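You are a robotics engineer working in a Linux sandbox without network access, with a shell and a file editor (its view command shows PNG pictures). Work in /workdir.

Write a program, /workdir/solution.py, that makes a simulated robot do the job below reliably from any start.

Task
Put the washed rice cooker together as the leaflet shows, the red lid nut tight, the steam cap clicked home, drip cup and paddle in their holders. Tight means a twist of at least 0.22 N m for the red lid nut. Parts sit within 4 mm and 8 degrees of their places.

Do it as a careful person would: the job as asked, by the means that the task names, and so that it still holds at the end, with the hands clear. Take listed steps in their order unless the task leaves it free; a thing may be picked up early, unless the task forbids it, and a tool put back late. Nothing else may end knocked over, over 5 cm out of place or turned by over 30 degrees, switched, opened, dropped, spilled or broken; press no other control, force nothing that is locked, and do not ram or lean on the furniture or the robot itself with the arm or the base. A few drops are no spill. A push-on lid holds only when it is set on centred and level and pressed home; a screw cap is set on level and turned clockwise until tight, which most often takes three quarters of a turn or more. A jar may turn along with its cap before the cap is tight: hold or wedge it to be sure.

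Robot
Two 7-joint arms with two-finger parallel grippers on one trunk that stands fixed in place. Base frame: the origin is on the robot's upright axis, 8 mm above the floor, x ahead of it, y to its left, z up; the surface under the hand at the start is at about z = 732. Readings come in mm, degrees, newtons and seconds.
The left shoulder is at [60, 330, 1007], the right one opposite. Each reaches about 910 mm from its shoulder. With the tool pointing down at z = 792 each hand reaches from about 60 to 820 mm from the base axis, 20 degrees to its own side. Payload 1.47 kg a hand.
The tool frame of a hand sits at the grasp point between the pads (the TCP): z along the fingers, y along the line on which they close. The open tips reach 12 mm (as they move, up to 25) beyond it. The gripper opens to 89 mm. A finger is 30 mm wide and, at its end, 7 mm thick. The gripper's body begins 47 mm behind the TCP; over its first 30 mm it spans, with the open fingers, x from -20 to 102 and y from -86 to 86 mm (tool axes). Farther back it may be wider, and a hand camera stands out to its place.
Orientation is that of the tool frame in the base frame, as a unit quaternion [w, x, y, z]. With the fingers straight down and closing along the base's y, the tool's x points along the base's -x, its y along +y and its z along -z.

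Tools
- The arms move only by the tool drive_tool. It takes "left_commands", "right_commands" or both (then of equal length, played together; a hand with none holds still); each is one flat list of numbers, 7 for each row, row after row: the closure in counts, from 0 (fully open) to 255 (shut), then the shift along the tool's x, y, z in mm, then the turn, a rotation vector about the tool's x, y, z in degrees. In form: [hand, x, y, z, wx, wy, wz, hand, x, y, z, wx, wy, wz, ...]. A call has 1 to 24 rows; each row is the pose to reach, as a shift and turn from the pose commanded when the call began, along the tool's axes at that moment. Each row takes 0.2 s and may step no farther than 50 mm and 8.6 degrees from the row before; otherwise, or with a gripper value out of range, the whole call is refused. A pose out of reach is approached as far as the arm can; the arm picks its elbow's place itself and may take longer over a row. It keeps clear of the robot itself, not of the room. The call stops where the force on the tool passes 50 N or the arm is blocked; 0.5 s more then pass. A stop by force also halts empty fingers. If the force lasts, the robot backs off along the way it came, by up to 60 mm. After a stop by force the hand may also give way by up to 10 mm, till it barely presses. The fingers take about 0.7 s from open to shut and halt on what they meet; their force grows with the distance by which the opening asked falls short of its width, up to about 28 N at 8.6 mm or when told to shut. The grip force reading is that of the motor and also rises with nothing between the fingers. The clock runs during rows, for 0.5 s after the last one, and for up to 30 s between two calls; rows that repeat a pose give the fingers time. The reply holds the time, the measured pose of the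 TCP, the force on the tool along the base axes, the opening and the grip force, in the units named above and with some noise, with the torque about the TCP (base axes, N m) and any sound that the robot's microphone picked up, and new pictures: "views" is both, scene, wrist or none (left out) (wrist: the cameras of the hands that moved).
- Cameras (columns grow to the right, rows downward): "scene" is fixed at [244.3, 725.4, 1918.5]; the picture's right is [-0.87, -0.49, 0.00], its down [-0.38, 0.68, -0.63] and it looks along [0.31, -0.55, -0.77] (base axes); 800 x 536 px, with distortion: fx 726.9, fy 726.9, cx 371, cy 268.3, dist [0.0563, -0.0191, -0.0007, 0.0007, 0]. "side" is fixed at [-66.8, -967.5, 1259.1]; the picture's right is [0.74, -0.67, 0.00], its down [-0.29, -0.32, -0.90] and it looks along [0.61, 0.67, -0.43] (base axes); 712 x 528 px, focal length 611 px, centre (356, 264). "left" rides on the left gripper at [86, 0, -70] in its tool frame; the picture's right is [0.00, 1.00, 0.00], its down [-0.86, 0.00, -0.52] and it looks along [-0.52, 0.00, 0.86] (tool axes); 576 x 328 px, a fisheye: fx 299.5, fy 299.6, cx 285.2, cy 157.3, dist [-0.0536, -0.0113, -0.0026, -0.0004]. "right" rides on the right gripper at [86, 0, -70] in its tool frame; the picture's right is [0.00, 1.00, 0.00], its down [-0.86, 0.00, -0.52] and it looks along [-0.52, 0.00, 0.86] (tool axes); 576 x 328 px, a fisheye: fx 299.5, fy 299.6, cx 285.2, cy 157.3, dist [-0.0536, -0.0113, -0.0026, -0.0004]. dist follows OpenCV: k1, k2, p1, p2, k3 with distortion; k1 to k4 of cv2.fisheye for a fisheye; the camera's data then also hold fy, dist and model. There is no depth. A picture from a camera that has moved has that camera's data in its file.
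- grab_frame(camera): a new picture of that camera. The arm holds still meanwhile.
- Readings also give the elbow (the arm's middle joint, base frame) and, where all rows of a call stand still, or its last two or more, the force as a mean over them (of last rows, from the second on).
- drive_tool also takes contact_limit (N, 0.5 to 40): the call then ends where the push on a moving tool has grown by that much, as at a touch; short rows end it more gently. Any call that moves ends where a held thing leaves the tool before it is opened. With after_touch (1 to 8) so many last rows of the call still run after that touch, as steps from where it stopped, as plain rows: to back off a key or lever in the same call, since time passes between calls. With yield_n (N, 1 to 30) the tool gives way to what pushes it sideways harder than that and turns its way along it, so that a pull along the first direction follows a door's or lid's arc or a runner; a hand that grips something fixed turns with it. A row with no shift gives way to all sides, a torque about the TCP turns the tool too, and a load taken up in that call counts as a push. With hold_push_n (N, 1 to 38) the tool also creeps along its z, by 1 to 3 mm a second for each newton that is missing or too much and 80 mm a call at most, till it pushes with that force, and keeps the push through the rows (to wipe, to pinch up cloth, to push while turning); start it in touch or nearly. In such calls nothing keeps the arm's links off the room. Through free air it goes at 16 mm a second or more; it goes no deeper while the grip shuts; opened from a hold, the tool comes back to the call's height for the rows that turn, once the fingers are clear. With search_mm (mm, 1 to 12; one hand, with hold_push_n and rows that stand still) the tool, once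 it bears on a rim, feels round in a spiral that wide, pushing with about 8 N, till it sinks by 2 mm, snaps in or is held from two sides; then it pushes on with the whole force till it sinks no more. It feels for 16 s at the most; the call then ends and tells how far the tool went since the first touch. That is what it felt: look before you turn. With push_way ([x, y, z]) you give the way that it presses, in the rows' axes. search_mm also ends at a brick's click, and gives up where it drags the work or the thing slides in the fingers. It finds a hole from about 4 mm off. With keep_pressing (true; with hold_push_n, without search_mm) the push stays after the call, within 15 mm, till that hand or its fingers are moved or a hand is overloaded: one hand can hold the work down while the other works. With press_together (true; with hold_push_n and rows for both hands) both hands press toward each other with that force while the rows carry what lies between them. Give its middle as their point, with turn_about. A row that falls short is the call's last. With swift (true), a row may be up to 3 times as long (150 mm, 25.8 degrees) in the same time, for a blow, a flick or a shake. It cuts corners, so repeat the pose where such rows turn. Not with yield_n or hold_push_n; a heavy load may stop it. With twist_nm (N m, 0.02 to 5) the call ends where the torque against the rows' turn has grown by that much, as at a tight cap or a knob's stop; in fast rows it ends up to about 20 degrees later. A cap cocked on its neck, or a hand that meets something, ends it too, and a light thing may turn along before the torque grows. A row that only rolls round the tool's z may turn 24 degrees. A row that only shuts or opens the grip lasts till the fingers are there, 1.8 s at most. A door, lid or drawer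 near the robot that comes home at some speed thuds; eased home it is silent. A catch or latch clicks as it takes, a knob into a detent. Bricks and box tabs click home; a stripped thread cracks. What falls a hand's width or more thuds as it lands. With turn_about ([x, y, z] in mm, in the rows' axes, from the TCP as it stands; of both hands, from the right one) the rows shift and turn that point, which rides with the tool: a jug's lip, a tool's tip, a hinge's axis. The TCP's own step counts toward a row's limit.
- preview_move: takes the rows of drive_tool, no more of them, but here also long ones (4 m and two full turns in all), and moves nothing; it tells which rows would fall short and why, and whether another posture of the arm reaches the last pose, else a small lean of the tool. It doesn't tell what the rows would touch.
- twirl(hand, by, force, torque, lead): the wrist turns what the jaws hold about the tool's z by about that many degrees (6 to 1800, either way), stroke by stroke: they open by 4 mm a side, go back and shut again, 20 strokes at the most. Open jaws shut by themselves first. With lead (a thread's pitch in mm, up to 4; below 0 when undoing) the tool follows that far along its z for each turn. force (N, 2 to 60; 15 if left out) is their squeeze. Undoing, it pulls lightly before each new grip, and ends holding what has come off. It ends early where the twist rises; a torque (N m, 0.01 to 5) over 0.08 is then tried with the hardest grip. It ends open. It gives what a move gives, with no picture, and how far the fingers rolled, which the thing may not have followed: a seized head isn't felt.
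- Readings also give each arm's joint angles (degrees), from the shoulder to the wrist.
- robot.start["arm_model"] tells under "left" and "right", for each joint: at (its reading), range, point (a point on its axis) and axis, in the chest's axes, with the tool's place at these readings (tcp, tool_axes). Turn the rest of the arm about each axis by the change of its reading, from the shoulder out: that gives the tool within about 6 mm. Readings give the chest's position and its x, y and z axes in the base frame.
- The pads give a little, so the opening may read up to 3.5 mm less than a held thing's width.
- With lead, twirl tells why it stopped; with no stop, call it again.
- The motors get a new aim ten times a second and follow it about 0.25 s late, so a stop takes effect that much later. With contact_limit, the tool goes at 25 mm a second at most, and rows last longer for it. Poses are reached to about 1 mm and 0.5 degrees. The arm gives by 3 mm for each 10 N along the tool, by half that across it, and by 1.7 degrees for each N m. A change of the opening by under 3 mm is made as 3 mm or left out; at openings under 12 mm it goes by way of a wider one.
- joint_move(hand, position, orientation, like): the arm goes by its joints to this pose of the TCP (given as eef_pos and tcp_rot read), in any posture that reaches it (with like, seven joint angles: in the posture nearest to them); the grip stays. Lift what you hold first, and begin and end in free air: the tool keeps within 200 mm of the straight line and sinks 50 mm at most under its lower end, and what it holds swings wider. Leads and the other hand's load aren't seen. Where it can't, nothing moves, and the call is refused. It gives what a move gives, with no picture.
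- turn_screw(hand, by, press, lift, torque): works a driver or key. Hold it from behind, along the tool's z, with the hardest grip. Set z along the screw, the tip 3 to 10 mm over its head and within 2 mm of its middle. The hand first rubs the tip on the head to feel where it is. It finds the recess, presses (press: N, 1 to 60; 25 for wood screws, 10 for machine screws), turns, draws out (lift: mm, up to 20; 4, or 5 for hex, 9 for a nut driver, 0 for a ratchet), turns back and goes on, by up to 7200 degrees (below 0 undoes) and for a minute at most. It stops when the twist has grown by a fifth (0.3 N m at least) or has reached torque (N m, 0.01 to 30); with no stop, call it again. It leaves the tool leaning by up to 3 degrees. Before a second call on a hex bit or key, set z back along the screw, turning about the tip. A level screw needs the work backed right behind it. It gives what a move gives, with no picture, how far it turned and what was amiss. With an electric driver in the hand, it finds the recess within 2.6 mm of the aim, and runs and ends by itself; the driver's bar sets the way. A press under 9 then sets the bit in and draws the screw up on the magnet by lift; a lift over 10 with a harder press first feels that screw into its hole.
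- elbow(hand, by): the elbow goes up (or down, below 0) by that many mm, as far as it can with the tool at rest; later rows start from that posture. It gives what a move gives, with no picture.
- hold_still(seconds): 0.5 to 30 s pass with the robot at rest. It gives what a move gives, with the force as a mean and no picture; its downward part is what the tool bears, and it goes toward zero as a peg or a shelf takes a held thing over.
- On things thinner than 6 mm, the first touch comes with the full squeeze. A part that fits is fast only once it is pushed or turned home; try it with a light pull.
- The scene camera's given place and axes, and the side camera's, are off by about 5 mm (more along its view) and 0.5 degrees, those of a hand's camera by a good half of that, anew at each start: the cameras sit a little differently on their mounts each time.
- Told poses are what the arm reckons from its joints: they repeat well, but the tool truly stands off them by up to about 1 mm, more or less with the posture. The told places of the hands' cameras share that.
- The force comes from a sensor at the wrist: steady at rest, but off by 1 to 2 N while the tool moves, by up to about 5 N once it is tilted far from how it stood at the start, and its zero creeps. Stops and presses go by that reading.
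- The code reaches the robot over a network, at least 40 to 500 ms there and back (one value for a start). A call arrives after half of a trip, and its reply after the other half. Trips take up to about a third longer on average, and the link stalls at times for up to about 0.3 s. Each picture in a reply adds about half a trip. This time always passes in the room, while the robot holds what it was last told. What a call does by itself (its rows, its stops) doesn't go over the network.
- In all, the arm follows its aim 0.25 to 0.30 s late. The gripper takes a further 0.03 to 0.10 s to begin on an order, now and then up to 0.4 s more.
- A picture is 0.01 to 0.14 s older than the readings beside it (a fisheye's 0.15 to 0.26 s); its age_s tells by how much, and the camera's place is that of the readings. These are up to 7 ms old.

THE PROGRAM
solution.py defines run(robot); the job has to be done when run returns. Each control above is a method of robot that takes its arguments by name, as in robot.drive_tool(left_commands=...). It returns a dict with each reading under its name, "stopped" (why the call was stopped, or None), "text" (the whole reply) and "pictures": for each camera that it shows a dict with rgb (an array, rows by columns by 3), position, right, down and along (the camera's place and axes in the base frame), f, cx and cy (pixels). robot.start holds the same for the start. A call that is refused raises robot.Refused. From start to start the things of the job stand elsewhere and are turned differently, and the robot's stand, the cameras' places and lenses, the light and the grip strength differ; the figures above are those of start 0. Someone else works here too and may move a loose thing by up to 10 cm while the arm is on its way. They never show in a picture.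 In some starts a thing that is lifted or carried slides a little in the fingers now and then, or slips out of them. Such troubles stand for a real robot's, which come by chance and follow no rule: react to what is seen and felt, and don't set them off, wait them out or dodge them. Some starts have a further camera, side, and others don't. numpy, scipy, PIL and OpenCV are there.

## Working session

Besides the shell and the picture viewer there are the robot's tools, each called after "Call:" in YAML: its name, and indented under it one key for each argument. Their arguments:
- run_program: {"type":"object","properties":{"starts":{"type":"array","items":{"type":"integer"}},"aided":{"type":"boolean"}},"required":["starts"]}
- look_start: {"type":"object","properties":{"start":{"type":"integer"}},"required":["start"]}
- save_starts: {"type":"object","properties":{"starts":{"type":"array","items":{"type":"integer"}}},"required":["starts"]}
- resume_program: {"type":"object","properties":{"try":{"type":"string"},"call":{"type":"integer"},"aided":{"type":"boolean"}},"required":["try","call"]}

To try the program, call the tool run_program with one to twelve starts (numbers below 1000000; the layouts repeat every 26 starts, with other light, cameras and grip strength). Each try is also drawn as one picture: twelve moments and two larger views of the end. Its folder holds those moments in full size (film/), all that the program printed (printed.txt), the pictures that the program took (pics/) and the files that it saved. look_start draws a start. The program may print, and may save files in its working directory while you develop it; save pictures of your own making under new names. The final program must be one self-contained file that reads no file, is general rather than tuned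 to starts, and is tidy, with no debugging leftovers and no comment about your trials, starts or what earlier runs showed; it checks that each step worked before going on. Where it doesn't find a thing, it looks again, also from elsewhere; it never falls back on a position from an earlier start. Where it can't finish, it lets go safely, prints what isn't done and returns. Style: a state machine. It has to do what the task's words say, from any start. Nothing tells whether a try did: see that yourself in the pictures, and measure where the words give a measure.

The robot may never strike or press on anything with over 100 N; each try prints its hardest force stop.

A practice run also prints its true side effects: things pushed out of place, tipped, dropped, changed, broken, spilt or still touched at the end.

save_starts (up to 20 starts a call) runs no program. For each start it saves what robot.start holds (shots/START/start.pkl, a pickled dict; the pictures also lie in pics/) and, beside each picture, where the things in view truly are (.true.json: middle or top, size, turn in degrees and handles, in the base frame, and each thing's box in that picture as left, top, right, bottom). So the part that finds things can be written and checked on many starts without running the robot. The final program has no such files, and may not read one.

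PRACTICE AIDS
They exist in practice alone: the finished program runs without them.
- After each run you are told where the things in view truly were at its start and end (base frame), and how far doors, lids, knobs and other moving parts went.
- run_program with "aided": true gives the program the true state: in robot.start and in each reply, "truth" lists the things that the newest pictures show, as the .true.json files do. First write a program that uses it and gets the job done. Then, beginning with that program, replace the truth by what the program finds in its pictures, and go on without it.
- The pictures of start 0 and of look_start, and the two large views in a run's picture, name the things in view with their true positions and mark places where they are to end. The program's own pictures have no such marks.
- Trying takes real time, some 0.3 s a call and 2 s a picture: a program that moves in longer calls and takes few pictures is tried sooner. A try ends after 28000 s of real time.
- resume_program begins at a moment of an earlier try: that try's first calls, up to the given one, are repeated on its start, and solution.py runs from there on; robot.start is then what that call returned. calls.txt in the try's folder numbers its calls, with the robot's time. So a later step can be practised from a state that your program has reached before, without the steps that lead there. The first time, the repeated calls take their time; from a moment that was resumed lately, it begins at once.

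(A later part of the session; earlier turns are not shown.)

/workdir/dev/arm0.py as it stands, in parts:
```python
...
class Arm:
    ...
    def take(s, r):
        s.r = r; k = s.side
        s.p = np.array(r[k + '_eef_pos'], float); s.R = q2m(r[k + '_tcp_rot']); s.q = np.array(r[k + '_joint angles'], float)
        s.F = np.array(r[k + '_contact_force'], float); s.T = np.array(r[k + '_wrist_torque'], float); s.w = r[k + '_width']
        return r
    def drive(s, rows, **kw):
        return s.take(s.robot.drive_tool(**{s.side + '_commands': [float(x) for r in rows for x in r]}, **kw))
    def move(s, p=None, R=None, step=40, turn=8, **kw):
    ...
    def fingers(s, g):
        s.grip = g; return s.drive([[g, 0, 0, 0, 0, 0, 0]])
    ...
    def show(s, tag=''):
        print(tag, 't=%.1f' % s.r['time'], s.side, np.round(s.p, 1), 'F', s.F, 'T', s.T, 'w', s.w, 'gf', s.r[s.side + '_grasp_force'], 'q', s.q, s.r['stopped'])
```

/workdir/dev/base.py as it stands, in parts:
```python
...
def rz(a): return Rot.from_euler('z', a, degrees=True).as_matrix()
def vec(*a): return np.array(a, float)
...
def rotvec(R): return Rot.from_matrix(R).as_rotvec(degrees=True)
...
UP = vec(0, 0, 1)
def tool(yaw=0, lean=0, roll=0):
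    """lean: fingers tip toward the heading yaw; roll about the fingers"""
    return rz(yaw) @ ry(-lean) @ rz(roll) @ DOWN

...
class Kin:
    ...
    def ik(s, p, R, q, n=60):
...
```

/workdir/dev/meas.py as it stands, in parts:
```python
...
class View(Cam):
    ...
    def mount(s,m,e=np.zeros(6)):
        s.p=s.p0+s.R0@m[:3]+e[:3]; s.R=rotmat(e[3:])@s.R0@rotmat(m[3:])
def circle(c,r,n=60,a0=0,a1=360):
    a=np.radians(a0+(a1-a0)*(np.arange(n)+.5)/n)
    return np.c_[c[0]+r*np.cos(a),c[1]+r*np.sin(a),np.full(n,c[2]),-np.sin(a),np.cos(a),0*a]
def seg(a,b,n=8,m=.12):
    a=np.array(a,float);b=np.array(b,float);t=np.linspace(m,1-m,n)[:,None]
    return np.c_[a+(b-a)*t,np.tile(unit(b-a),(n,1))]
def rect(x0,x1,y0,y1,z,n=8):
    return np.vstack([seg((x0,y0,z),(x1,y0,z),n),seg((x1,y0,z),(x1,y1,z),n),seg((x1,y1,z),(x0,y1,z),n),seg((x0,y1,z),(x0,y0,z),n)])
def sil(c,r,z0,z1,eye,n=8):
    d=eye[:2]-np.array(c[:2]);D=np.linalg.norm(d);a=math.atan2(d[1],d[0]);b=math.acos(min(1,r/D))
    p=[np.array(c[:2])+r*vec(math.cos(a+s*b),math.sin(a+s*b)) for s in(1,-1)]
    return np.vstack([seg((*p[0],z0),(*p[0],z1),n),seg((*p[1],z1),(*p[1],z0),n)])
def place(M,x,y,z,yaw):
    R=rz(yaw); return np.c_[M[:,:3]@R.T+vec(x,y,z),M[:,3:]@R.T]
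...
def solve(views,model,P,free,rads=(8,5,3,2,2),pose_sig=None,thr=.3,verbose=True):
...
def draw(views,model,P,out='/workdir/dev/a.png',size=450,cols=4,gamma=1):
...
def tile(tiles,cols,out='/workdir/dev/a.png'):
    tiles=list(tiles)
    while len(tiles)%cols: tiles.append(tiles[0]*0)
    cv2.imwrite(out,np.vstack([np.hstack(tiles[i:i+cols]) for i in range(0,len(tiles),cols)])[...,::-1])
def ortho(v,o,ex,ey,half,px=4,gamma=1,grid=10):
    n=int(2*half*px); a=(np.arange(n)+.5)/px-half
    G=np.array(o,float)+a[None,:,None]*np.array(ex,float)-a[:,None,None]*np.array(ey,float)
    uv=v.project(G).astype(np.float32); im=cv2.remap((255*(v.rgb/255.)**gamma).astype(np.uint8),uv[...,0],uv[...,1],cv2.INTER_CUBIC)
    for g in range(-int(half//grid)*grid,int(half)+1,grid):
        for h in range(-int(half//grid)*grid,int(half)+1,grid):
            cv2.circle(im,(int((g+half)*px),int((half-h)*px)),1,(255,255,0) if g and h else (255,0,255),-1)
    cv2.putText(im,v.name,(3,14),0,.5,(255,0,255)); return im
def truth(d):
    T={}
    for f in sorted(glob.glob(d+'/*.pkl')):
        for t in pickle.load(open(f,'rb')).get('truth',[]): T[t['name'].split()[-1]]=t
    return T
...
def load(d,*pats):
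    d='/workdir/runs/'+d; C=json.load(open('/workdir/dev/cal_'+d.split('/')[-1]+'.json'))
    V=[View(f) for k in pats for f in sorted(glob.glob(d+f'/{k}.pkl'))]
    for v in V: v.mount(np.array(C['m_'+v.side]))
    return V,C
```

View /workdir/dev/a.png

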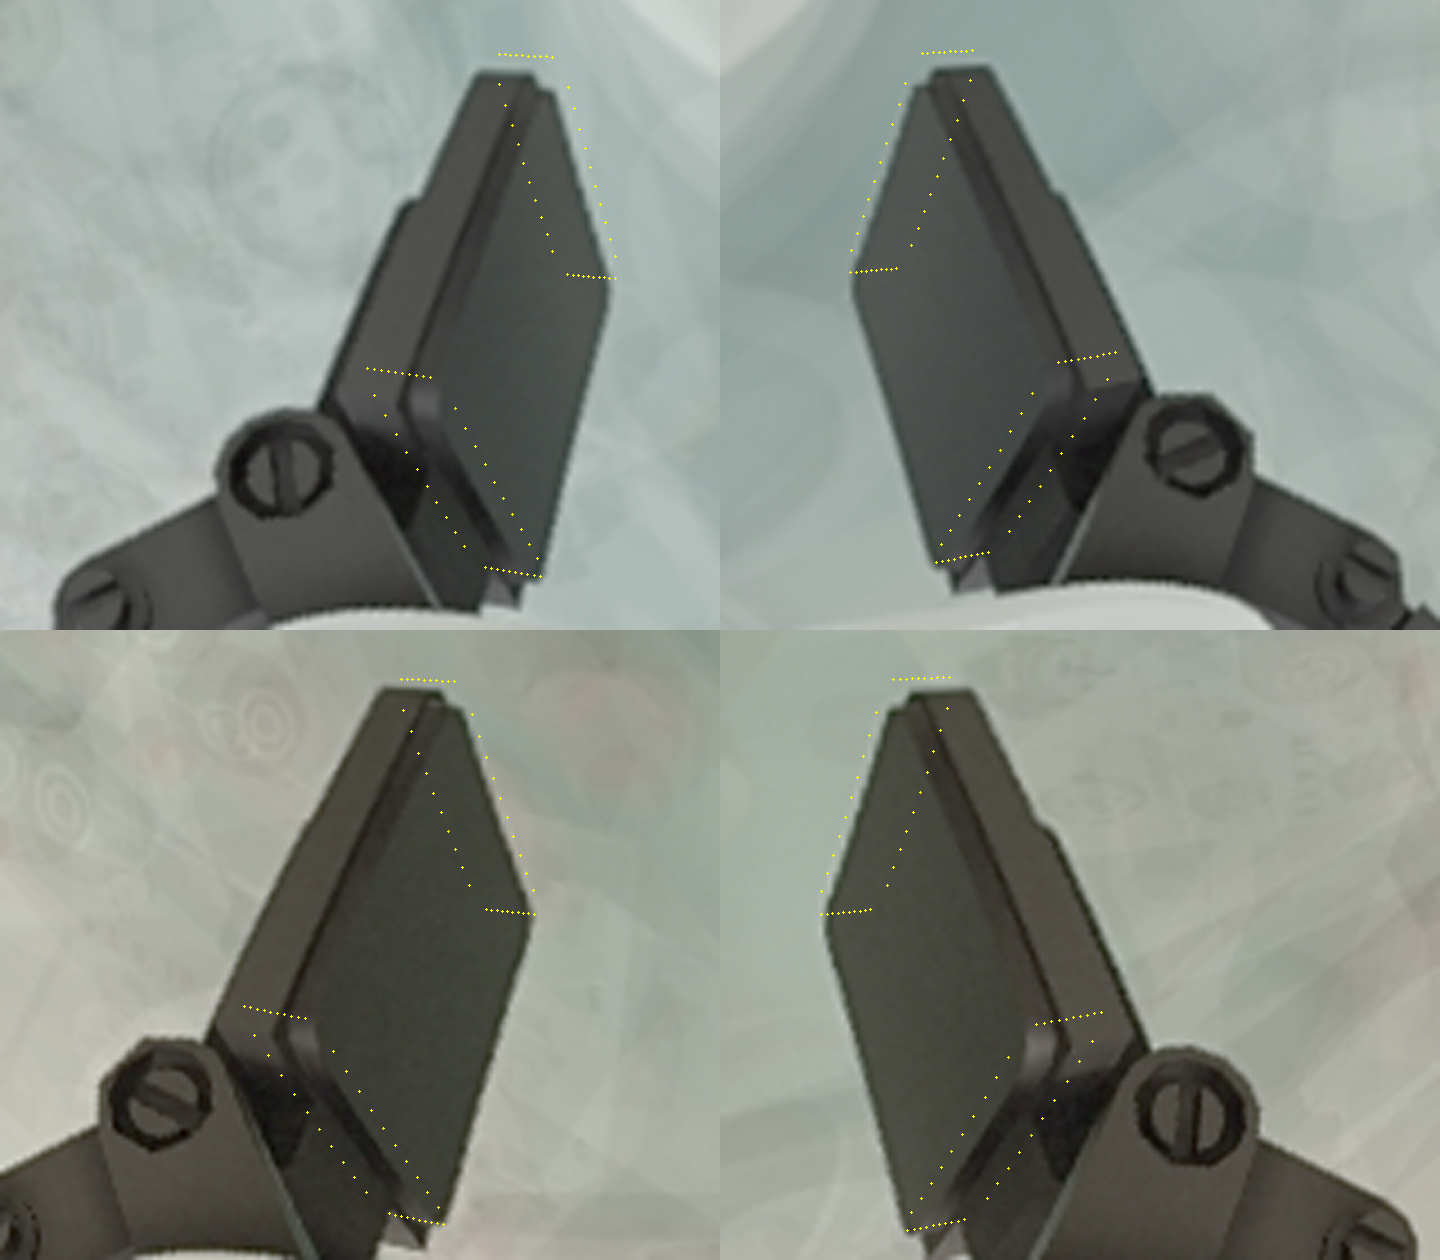

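```bash
cd /workdir/dev && cat > m5.py <<'E'
from meas import *
def finger(P,v):
    M=[]
    for s in(-1,1):
        M+=[seg((-14,s*P['y1'][0],10),(14,s*P['y1'][1],10),14),seg((-14,s*P['y2'][0],10),(-14,s*P['y2'][1],-24),18),
            seg((15,s*48,P['zt']),(15,s*54,P['zt']),8,.2),seg((15,s*P['yo'],11),(15,s*P['yo'],-4),8),
            seg((7,s*68,P['zl'][0]),(7,s*80,P['zl'][1]),12)]
    M=np.vstack(M); return np.c_[M[:,:3]@v.tR.T+v.tp,M[:,3:]@v.tR.T]
G=dict(y1=[44.6,44.6],y2=[44.6,44.6],zt=11,yo=54,zl=[-27,-33]);out=[];S=[]
for d in('006_start0','006_start5'):
  for pat in (('lid*','plate*','cup*','gasket*'),('ins*','pot*')):
    V,C=load(d,*pat); S.append((V,C))
    P=solve(V,finger,dict(G,**C),list(G),rads=(8,5,3,2,2),verbose=False); out.append(P); print({k:np.round(P[k],2).tolist() for k in G})
G={k:np.mean([P[k] for P in out],0) for k in G};print(G)
for V,C in S:
    k='m_'+V[0].side
    P=solve(V,finger,dict(G,**C),[k],rads=(3,2,2),verbose=False); print(np.array(C[k]),P[k]-C[k])
draw(V[:2],finger,P,size=900,cols=2,gamma=.5)
E
OMP_NUM_THREADS=1 python3 m5.py; python3 -c "
import cv2;cv2.imwrite('a.png',cv2.imread('a.png')[300:620])"
cat > m6.py <<'E'
from meas import *
T=truth('../runs/006_start0')
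R=rz(-95); c=vec(669,-189,732)
t=[]
for n,x,y,h in (('holdR0',125,0,70),('holdR2',125,0,70),('survR0',125,0,70),('body0',0,105,149),('holdL0',-125,0,70),('holdL1',-125,0,70),('survL1',-125,0,70),('body3',0,105,149)):
    v=load('006_start0',n)[0][0]; t.append(ortho(v,c+R@vec(x,y,h),R[:,0],R[:,1],56,4,gamma=.45))
tile(t,4,'b.png')
E
python3 m6.py
```

```text
{'y1': [44.6, 44.6], 'y2': [44.6, 44.6], 'zt': 11.0, 'yo': 54.0, 'zl': [-32.3, -31.84]}
{'y1': [44.6, 44.6], 'y2': [44.6, 44.6], 'zt': 11.0, 'yo': 54.0, 'zl': [-32.43, -32.64]}
{'y1': [44.6, 44.6], 'y2': [44.6, 44.6], 'zt': 11.0, 'yo': 54.0, 'zl': [-27.54, -31.95]}
{'y1': [44.6, 44.6], 'y2': [44.6, 44.6], 'zt': 11.0, 'yo': 54.0, 'zl': [-28.25, -32.22]}
{'y1': array([44.6, 44.6]), 'y2': array([44.6, 44.6]), 'zt': np.float64(11.0), 'yo': np.float64(54.0), 'zl': array([-30.13, -32.16])}
[-2.59  0.79 -5.84  0.15  0.21  0.09] [ 0.17  1.2   0.42 -0.71 -0.51 -1.27]
[ 0.47  0.75  0.22 -0.25  0.23 -0.05] [ 0.45 -0.98 -0.24 -0.44  0.53 -0.31]
[ 1.08  0.05 -3.75 -0.31  0.06  0.13] [-0.24 -0.29 -0.21 -0.32 -0.8   0.14]
[ 2.68  1.8   1.13 -0.18 -0.09  0.26] [-0.22  0.33  0.06  0.42 -1.4   0.51]
```

View /workdir/dev/a.png

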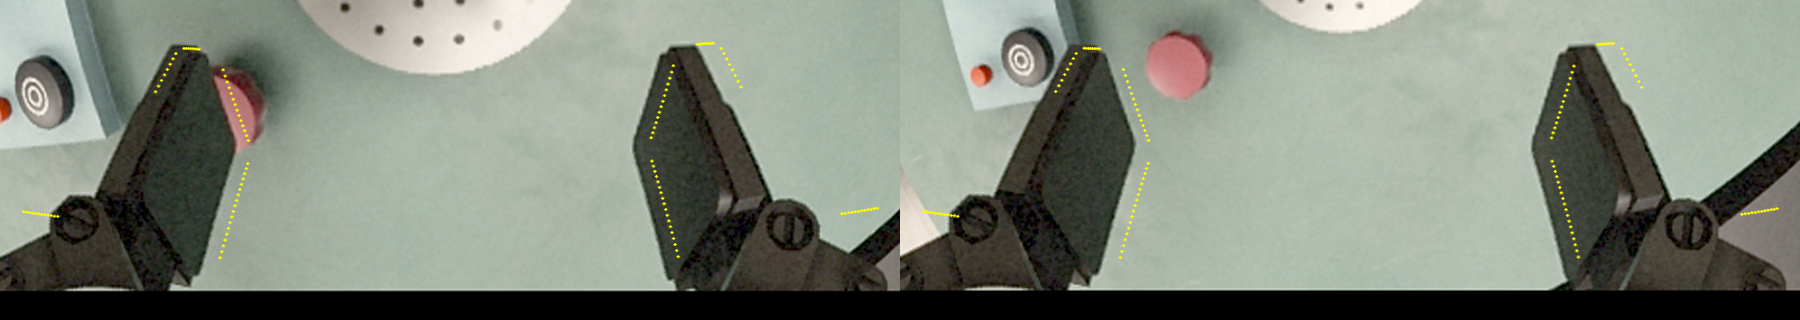

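View /workdir/dev/b.png

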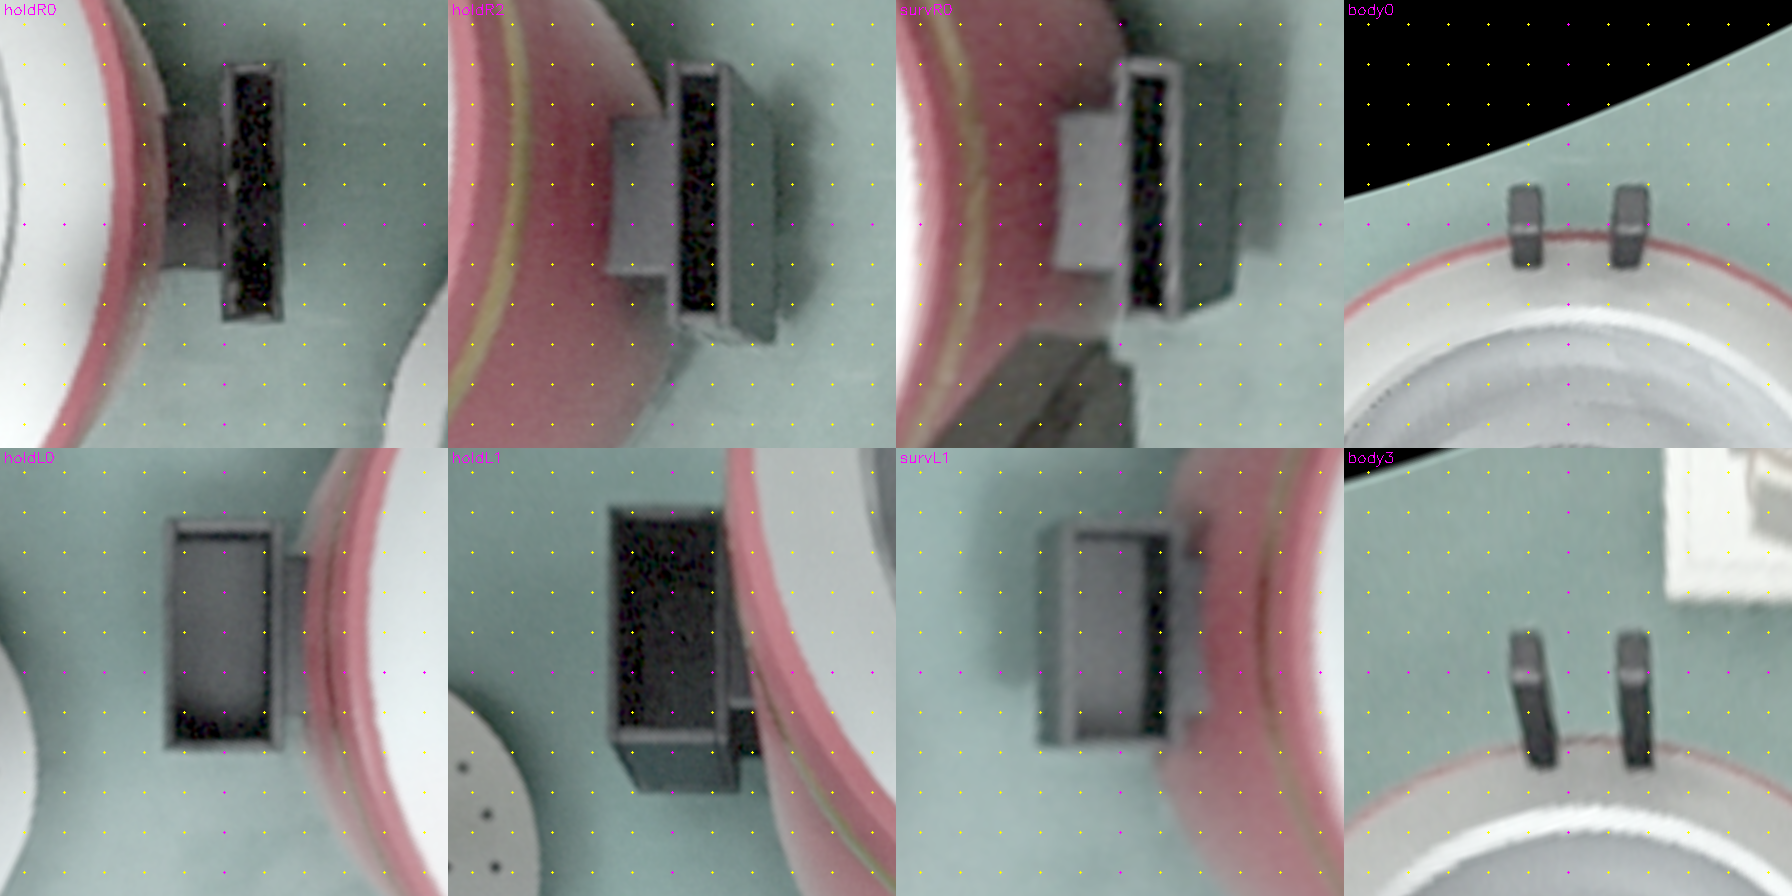

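```bash
cd /workdir/dev && python3 - <<'E'
s=open('m5.py').read()
s=s.replace(""",
            seg((7,s*68,P['zl'][0]),(7,s*80,P['zl'][1]),12)]""","]").replace(",zl=[-27,-33]","")
s=s.replace("S.append((V,C))","S.append((V,C))\n    for v in V: v.mask[:]=1")
s=s.replace("print(np.array(C[k]),P[k]-C[k])","""print(np.array(C[k]),P[k]-C[k])
    v=V[0]; X=np.array([[0,0,15],[0,0,60],[-50,0,150]])@v.tR.T+v.tp; a=(X-v.p)@v.R; v.mount(np.array(C[k])); print(((a@v.R.T+v.p-X)@v.tR).ravel())""")
open('m5.py','w').write(s)
E
export OMP_NUM_THREADS=1; python3 m5.py
cat > m7.py <<'E'
from meas import *
def body(P,v):
    M=[circle((0,0,P['z1']),P['R1'],80),circle((0,0,P['z2']),P['R2'],80)]
    for s in(-1,1): M+=[seg((s*x,P['py'][0],P['pz']),(s*x,P['py'][1],P['pz']),6,.25) for x in P['px']]+[seg((s*10,P['pyy'],P['pz']),(s*16,P['pyy'],P['pz']),5)]
    e=rz(-P['pose'][2])@(v.p-vec(*P['pose'][:2],0))
    if e[0]>100: M+=[rect(*P['hr'][:2],-P['hr'][2],P['hr'][2],P['hr'][3],10)]
    if e[0]<-100: M+=[rect(*P['hl'][:2],-P['hl'][2],P['hl'][2],P['hl'][3],10)]
    return place(np.vstack(M),*P['pose'][:2],P['z0'],P['pose'][2])
def pot(P,v):
    M=[circle((0,0,P['z1']),P['R1'],80),circle((0,0,P['z1']),P['R2'],80)]
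    for s in(-1,1): M+=[rect(s*P['e'][0],s*P['e'][1],-P['e'][2],P['e'][2],P['e'][3])]
    return place(np.vstack(M),*P['pose'][:2],P['z0'],P['pose'][2])
for d in('006_start0','006_start5'):
    T=truth('../runs/'+d); z0=T['pot']['foot_top_z'][0]
    V,C=load(d,'body*','hold*','survR*','survL1')
    c=vec(*T['body']['centre'])+rz(T['body']['yaw'])@vec(0,9,0)
    G=dict(pose=[*c[:2],T['body']['yaw']],z1=118,R1=101,z2=112,R2=80,px=[9,17],pyy=106,pz=149,hr=[125,140,32,70],hl=[-110,-140,29,70]);print(G['pose'])
    P=solve(V,body,dict(G,z0=z0,py=[96,106],**C),list(G),rads=(5,4,3,2,2),pose_sig=(.3,.05),thr=.2)
    draw(V[:8],body,P,gamma=.6)
    V,C=load(d,'pot*')
    G=dict(pose=[*T['pot']['centre'][:2],T['pot']['yaw']],z1=92,R1=88,R2=74,e=[98,106,18,112]);print(G['pose'])
    P=solve(V,pot,dict(G,z0=z0,**C),list(G),rads=(5,4,3,2,2),pose_sig=(.3,.05),thr=.1)
    draw(V[:4],pot,P,gamma=.5,out='b.png')
E
python3 m7.py
```

```text
{'y1': [44.3, 44.23], 'y2': [44.12, 44.18], 'zt': 10.23, 'yo': 52.18}
{'y1': [43.74, 43.65], 'y2': [43.91, 43.92], 'zt': 10.94, 'yo': 51.91}
{'y1': [44.01, 43.94], 'y2': [44.17, 44.17], 'zt': 10.92, 'yo': 52.23}
{'y1': [44.11, 44.07], 'y2': [44.2, 44.26], 'zt': 10.88, 'yo': 52.48}
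{'y1': array([44.04, 43.97]), 'y2': array([44.1 , 44.13]), 'zt': np.float64(10.740865054055684), 'yo': np.float64(52.19840228569256)}
[-2.59  0.79 -5.84  0.15  0.21  0.09] [ 0.35 -0.51  0.42 -0.11 -0.05 -0.01]
[-0.04 -0.26 -0.46  0.04 -0.22 -0.46  0.22 -0.14 -0.37]
[ 0.47  0.75  0.22 -0.25  0.23 -0.05] [-0.03 -0.24 -0.65 -0.13  0.03  0.01]
[-0.35 -0.03  0.63 -0.25 -0.05  0.63 -0.04 -0.11  0.74]
[ 1.08  0.05 -3.75 -0.31  0.06  0.13] [-0.15  0.04  0.01 -0.05  0.05 -0.13]
[ 0.12 -0.03  0.08  0.15 -0.01  0.08  0.22 -0.1   0.12]
[ 2.68  1.8   1.13 -0.18 -0.09  0.26] [-0.14 -0.05  0.34 -0.11  0.01 -0.12]
[ 0.3   0.06 -0.16  0.39  0.1  -0.16  0.57  0.09 -0.06]
[np.float64(677.9657522828257), np.float64(-189.78440168472892), -95.0]
body0:190/0.12 body1:190/0.20 body2:187/0.18 body3:182/0.13 holdL0:144/0.51 holdL1:105/1.25 holdR0:166/0.12 holdR1:76/1.07 holdR2:130/0.16 survR0:165/0.19 survR1:171/0.12 survL1:185/0.35
{'pose': [677.02, -191.28, -95.28], 'z1': 124.43, 'R1': 102.1, 'z2': 121.19, 'R2': 81.35, 'px': [8.58, 18.0], 'pyy': 106.89, 'pz': 147.83, 'hr': [124.72, 138.21, 32.54, 70.03], 'hl': [-114.41, -142.0, 27.88, 70.74]}
[888.0, 73.0, -84.0]
pot0:215/0.10 pot1:219/0.11 pot2:216/0.12 pot3:222/0.15
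{'pose': [887.64, 72.1, -83.63], 'z1': 94.75, 'R1': 87.52, 'R2': 75.17, 'e': [99.77, 104.97, 19.26, 111.51]}
[np.float64(684.0), np.float64(-161.0), -90.0]
body0:174/0.13 body1:185/0.21 body2:173/0.15 body3:180/0.14 holdL0:145/0.18 holdL1:168/0.27 holdR0:168/0.18 holdR1:74/1.26 holdR2:124/0.18 survR0:198/0.19 survR1:155/0.20 survL1:183/0.27
{'pose': [683.46, -163.62, -90.38], 'z1': 124.46, 'R1': 101.98, 'z2': 121.2, 'R2': 81.16, 'px': [8.79, 17.91], 'pyy': 106.95, 'pz': 147.14, 'hr': [126.3, 136.95, 32.49, 74.59], 'hl': [-115.82, -143.41, 27.8, 71.79]}
[814.0, 119.0, -81.0]
pot0:211/0.11 pot1:222/0.11 pot2:219/0.15 pot3:221/0.17
{'pose': [813.59, 119.71, -81.08], 'z1': 93.58, 'R1': 87.98, 'R2': 75.58, 'e': [93.35, 105.45, 19.24, 110.6]}
```

View /workdir/dev/a.png

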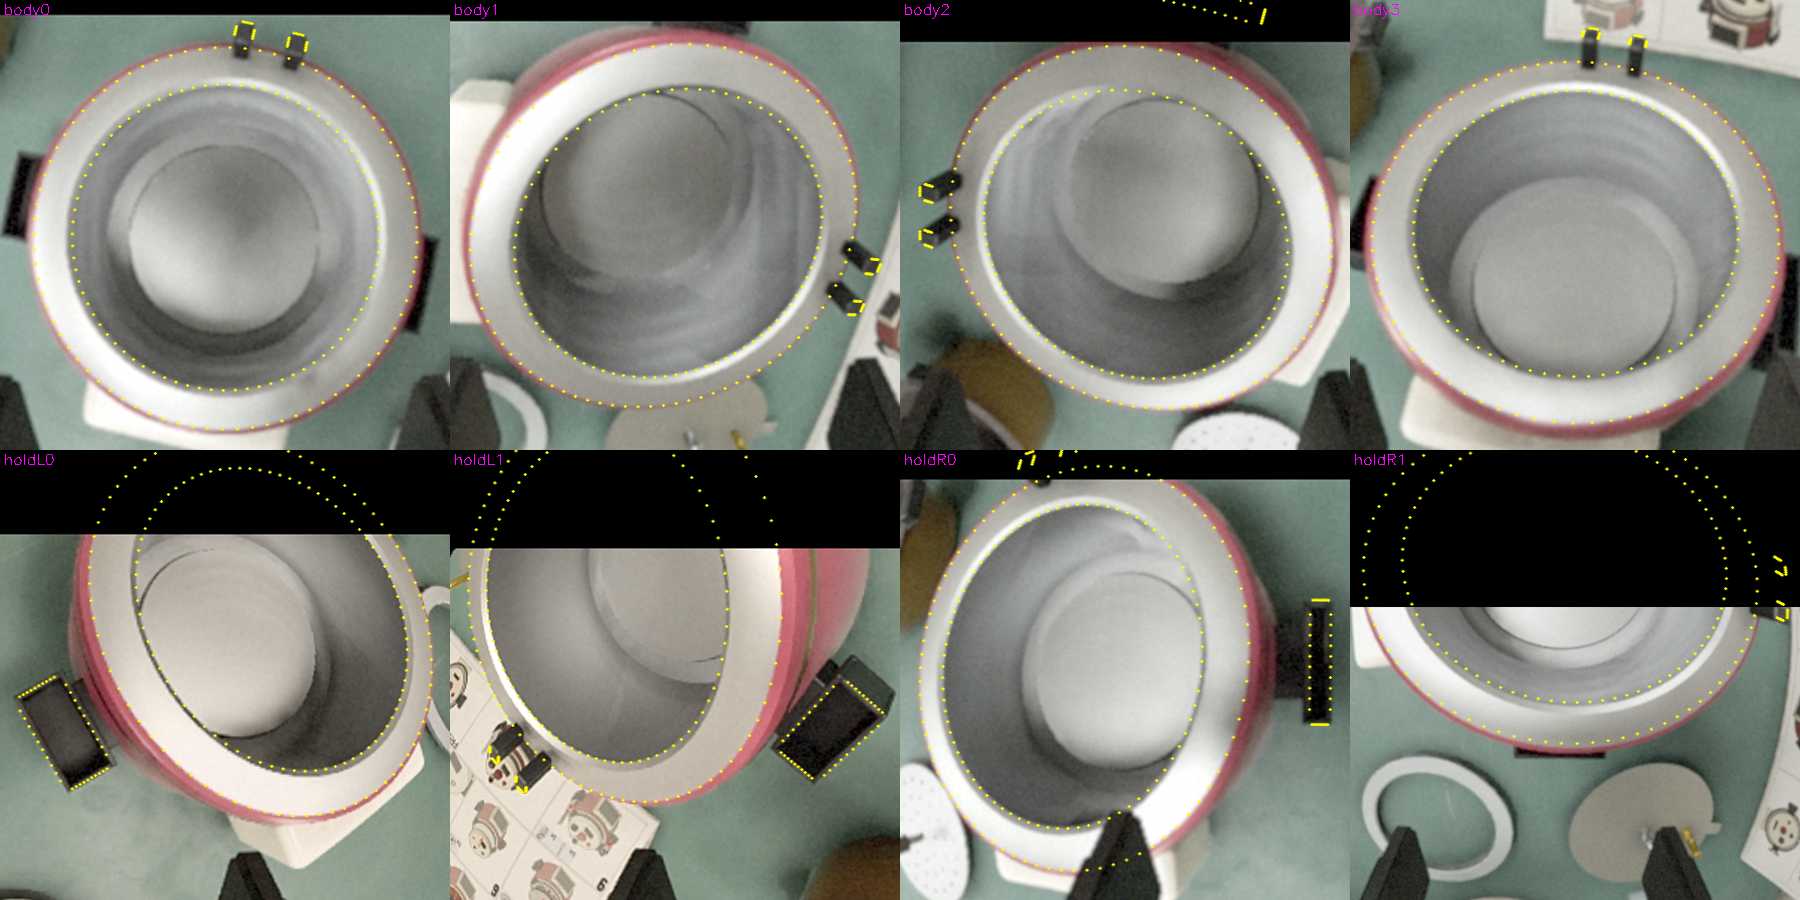

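View /workdir/dev/b.png

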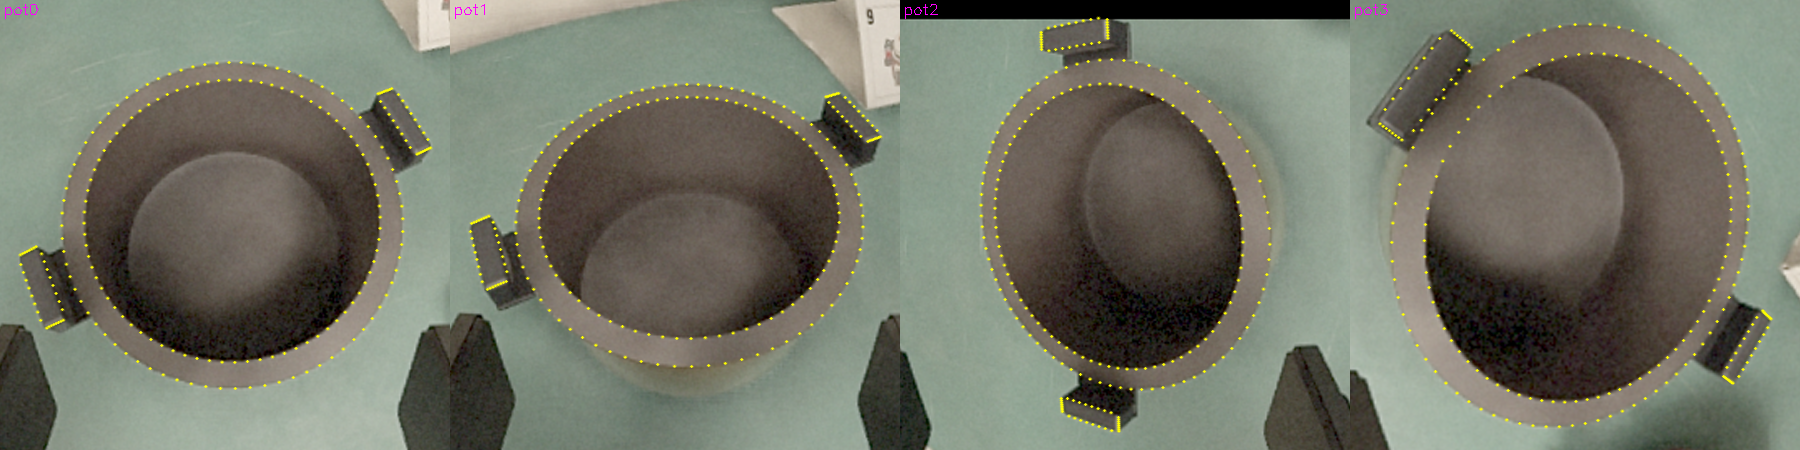

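```bash
cd /workdir/dev && cp cal_006_start0.json cal_004_start0.json && cat > m8.py <<'E'
from meas import *
def eye(P,v): return rz(-P['pose'][2])@(v.p-vec(*P['pose'][:2],P['z0']))
def fin(M,P): return place(np.vstack(M),*P['pose'][:2],P['z0'],P['pose'][2])
def plate(P,v):
    e=eye(P,v)
    return fin([circle((0,0,9),87,60),seg((-P['t'][0],88,9),(-P['t'][0],106,9)),seg((P['t'][0],88,9),(P['t'][0],106,9)),seg((-8,P['t'][1],9),(8,P['t'][1],9)),
      sil((0,P['p'][0]),P['p'][1],15,50,e),circle((0,P['p'][0],53),P['p'][2],12),sil((0,0),P['s'][0],12,28,e),sil((0,0),P['s'][1],34,42,e,4),circle((0,0,P['s'][2]),P['s'][1],12)],P)
def lid(P,v):
    return fin([circle((0,0,P['z']),P['R'],60),circle((0,0,24),7.5,12),circle((52,12,24),8.5,12),circle((-52,12,24),5.5,12),circle((0,52,24),5.5,12),rect(-P['h'][0],P['h'][0],P['h'][1],P['h'][2],39)],P)
def ins(P,v):
    e=eye(P,v)
    return fin([circle((0,0,P['z']),P['R'],60),sil((0,0),P['k'],44,60,e),sil((0,0),P['s'],20,38,e),circle((0,0,61),P['k']-.3,16)],P)
def blk(P,v):
    e=eye(P,v)
    return fin([rect(-50,50,-65,65,P['z']),circle((*P['c'],34),18.5,30),circle((*P['p'],34.5),7,16)],P)
d='006_start0';T=truth('../runs/'+d); z0=732;tl=[]
for m,n,pat,G,off in((plate,'plate',('plate*','cup[01]'),dict(t=[8,106],p=[52,4.5,4],s=[7,4.5,43]),-9.5),(lid,'shell',('lid[0-4]',),dict(z=24,R=85,h=[27,-58,-46]),0),(ins,'insert',('ins[0239]','ins10'),dict(z=16,R=69,k=8,s=4),0),(blk,'block',('blk*',),dict(z=22,c=[20,-35],p=[-25,-40]),0)):
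    V,C=load(d,*pat); V+=load('004_start0',*pat)[0]
    for i,v in enumerate(V): v.name+=str(i)
    c=vec(*T[n]['centre'])+rz(T[n]['yaw'])@vec(0,off,0); G['pose']=[*c[:2],T[n]['yaw']]
    P=solve(V,m,dict(G,z0=z0,**C),list(G),rads=(4,3,2,2),pose_sig=(.3,.05),thr=.2)
    draw(V[-4:],m,P,gamma=.7); tl.append(cv2.imread('a.png')[...,::-1])
tile(tl,1)
R=rz(P['pose'][2]);c=vec(*P['pose'][:2],732)
tile([ortho(V[-1],c+R@vec(0,35,90),R[:,0],UP,90,4),ortho(V[-2],c+R@vec(0,35,90),R[:,0],UP,90,4)],2,'b.png')
E
OMP_NUM_THREADS=1 python3 m8.py | grep pose
```

```text
{'t': [7.63, 105.44], 'p': [51.92, 4.79, 3.68], 's': [7.01, 3.85, 41.46], 'pose': [804.77, -467.27, -97.2]}
{'z': 22.06, 'R': 86.14, 'h': [25.64, -57.48, -43.34], 'pose': [526.26, -661.8, -102.76]}
{'z': 16.1, 'R': 68.79, 'k': 8.1, 's': 4.11, 'pose': [662.38, 61.43, -95.02]}
{'z': 21.71, 'c': [19.89, -35.03], 'p': [-24.97, -40.2], 'pose': [573.02, 299.11, -87.41]}
```

View /workdir/dev/a.png

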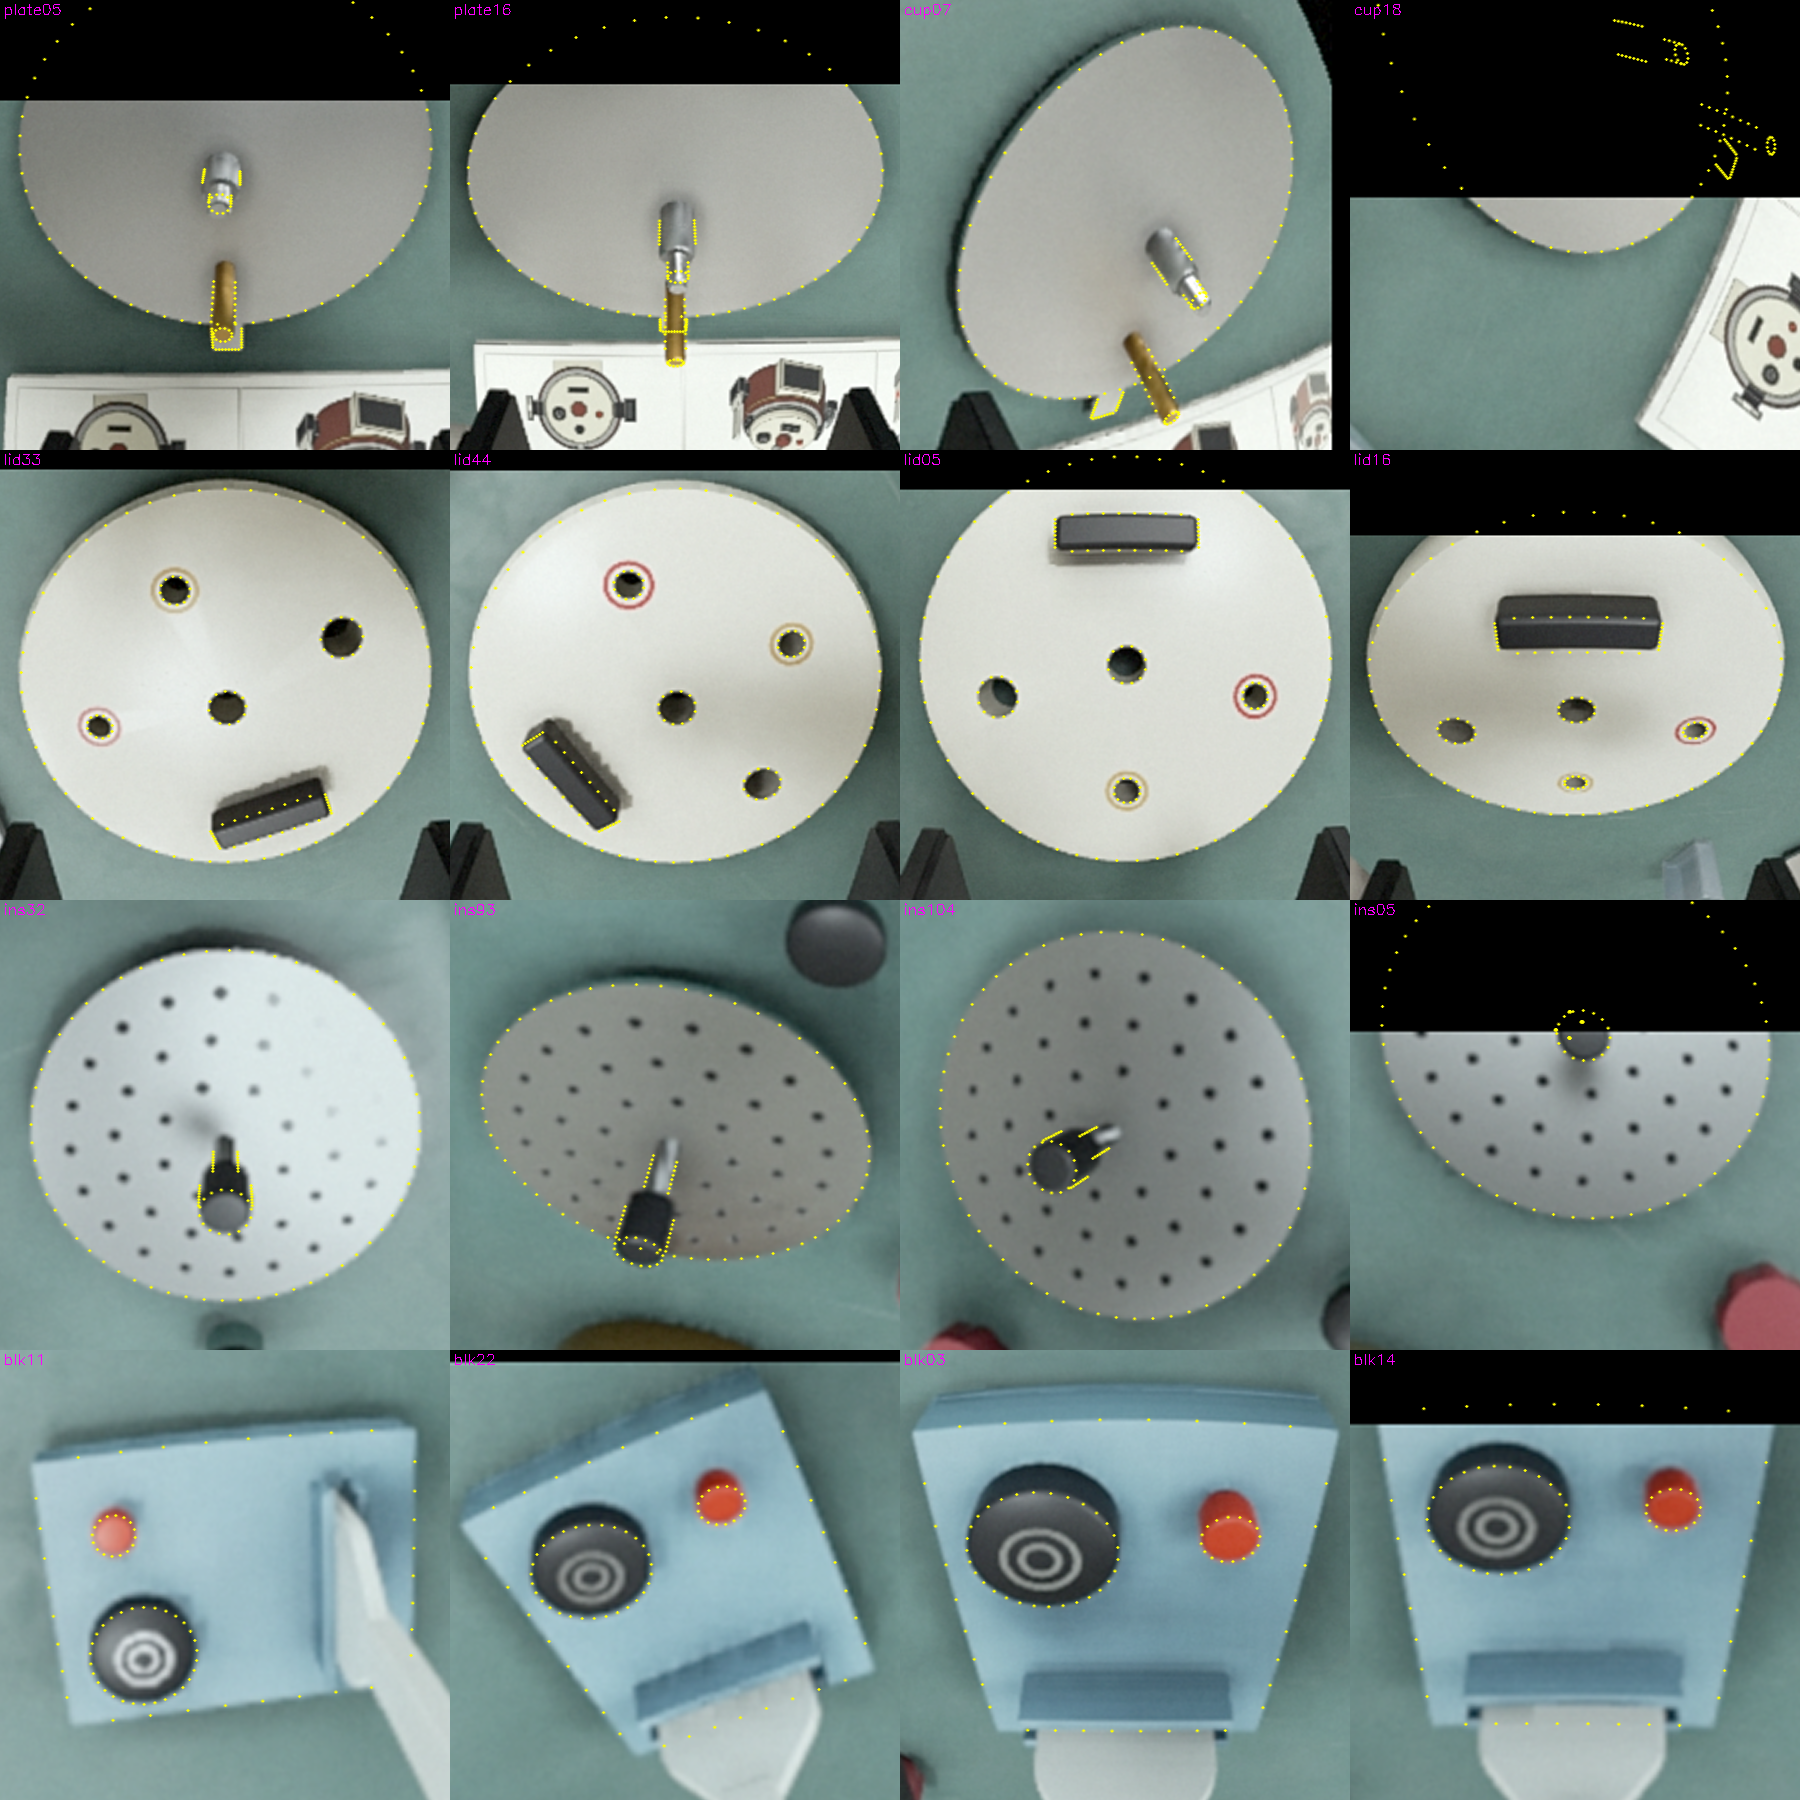

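View /workdir/dev/b.png

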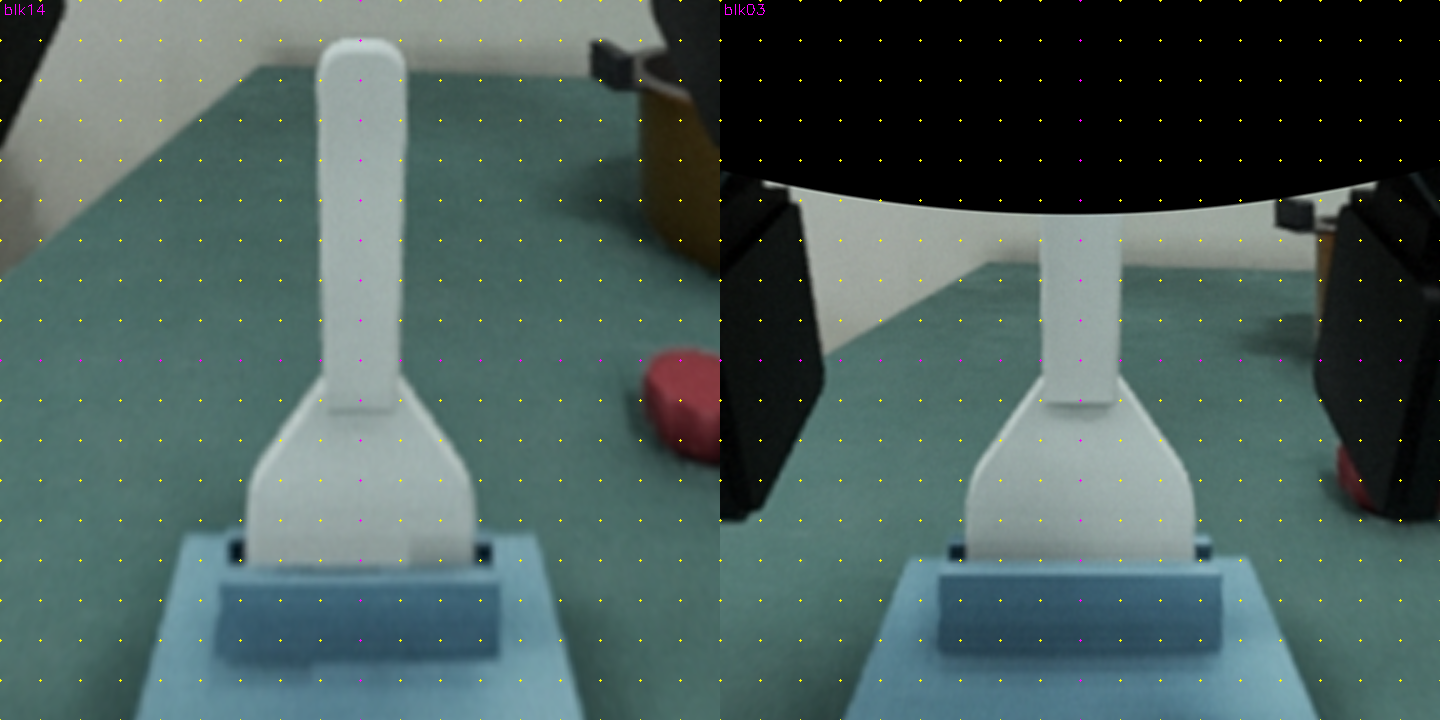

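```bash
cd /workdir && cat > dev/e3.py <<'E'
import time
def run(robot):
    L, R = Arm(robot, 'left'), Arm(robot, 'right')
    a = R
    def jump(p, Rm, seed):
        q, e = a.kin.ik(p, Rm, seed); t = time.time(); r = a.jump(p, Rm, q); print('jump', np.round(q), 'err', np.round(p - a.p, 1), np.round(a.q - q, 1), 'real %.1f' % (time.time() - t), r['time']); return r
    p, Rm = vec(420, -300, 800), tool(0, 0, 180)
    print(jump(p, Rm, [0, -20, 0, 100, 0, 70, 0])['text'][:200])
    for g in (30, 60, 100, 140, 180, 210, 230, 245, 255, 225, 200, 255):
        r = a.fingers(g); print(g, a.w, r['right_grasp_force'], r['time'], end=' | ')
    print()
    for d in ((0, 0, -25), (3, 0, 0), (0, 1, 0), (-.5, -.5, 0)):
        p = p + d
        for k in range(3):
            a.move(p, Rm); print('  settle', d, np.round(p - a.p, 1), np.round(rotvec(Rm @ a.R.T), 2), end='')
            a.take(robot.hold_still(seconds=.5)); print(' later', np.round(p - a.p, 1))
    for step, lim in ((2, 3), (1, 2), (4, 3)):
        r = a.move(p + vec(0, 0, -24), Rm, step=step, contact_limit=lim); a.show('touch')
        a.take(robot.hold_still(seconds=.5)); a.show('later')
        for k in range(3): a.drive([[255, 0, 0, -.7, 0, 0, 0]] * 3); print('   up', a.p, a.F)
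        a.move(p, Rm)
    print(r['text'])
    a.move(p + vec(0, 0, 200), Rm)
    for lean, p in ((45, vec(860, -380, 950)), (55, vec(900, -380, 950)), (60, vec(700, -450, 950))):
        Rm = tool(-4, lean, 180); jump(p, Rm, [0, 30, 0, 80, 0, 30, 0])
        for k in range(5):
            p = p + vec(0, 0, -20); a.move(p, Rm, step=5); print('  ', lean, np.round(p - a.p, 1), np.round(rotvec(Rm @ a.R.T), 2), a.q.tolist(), a.r['time'])
        a.move(p + vec(0, 0, 100), Rm)
E
cat dev/base.py dev/arm0.py dev/e3.py > solution.py
```

```text
(no output)
```

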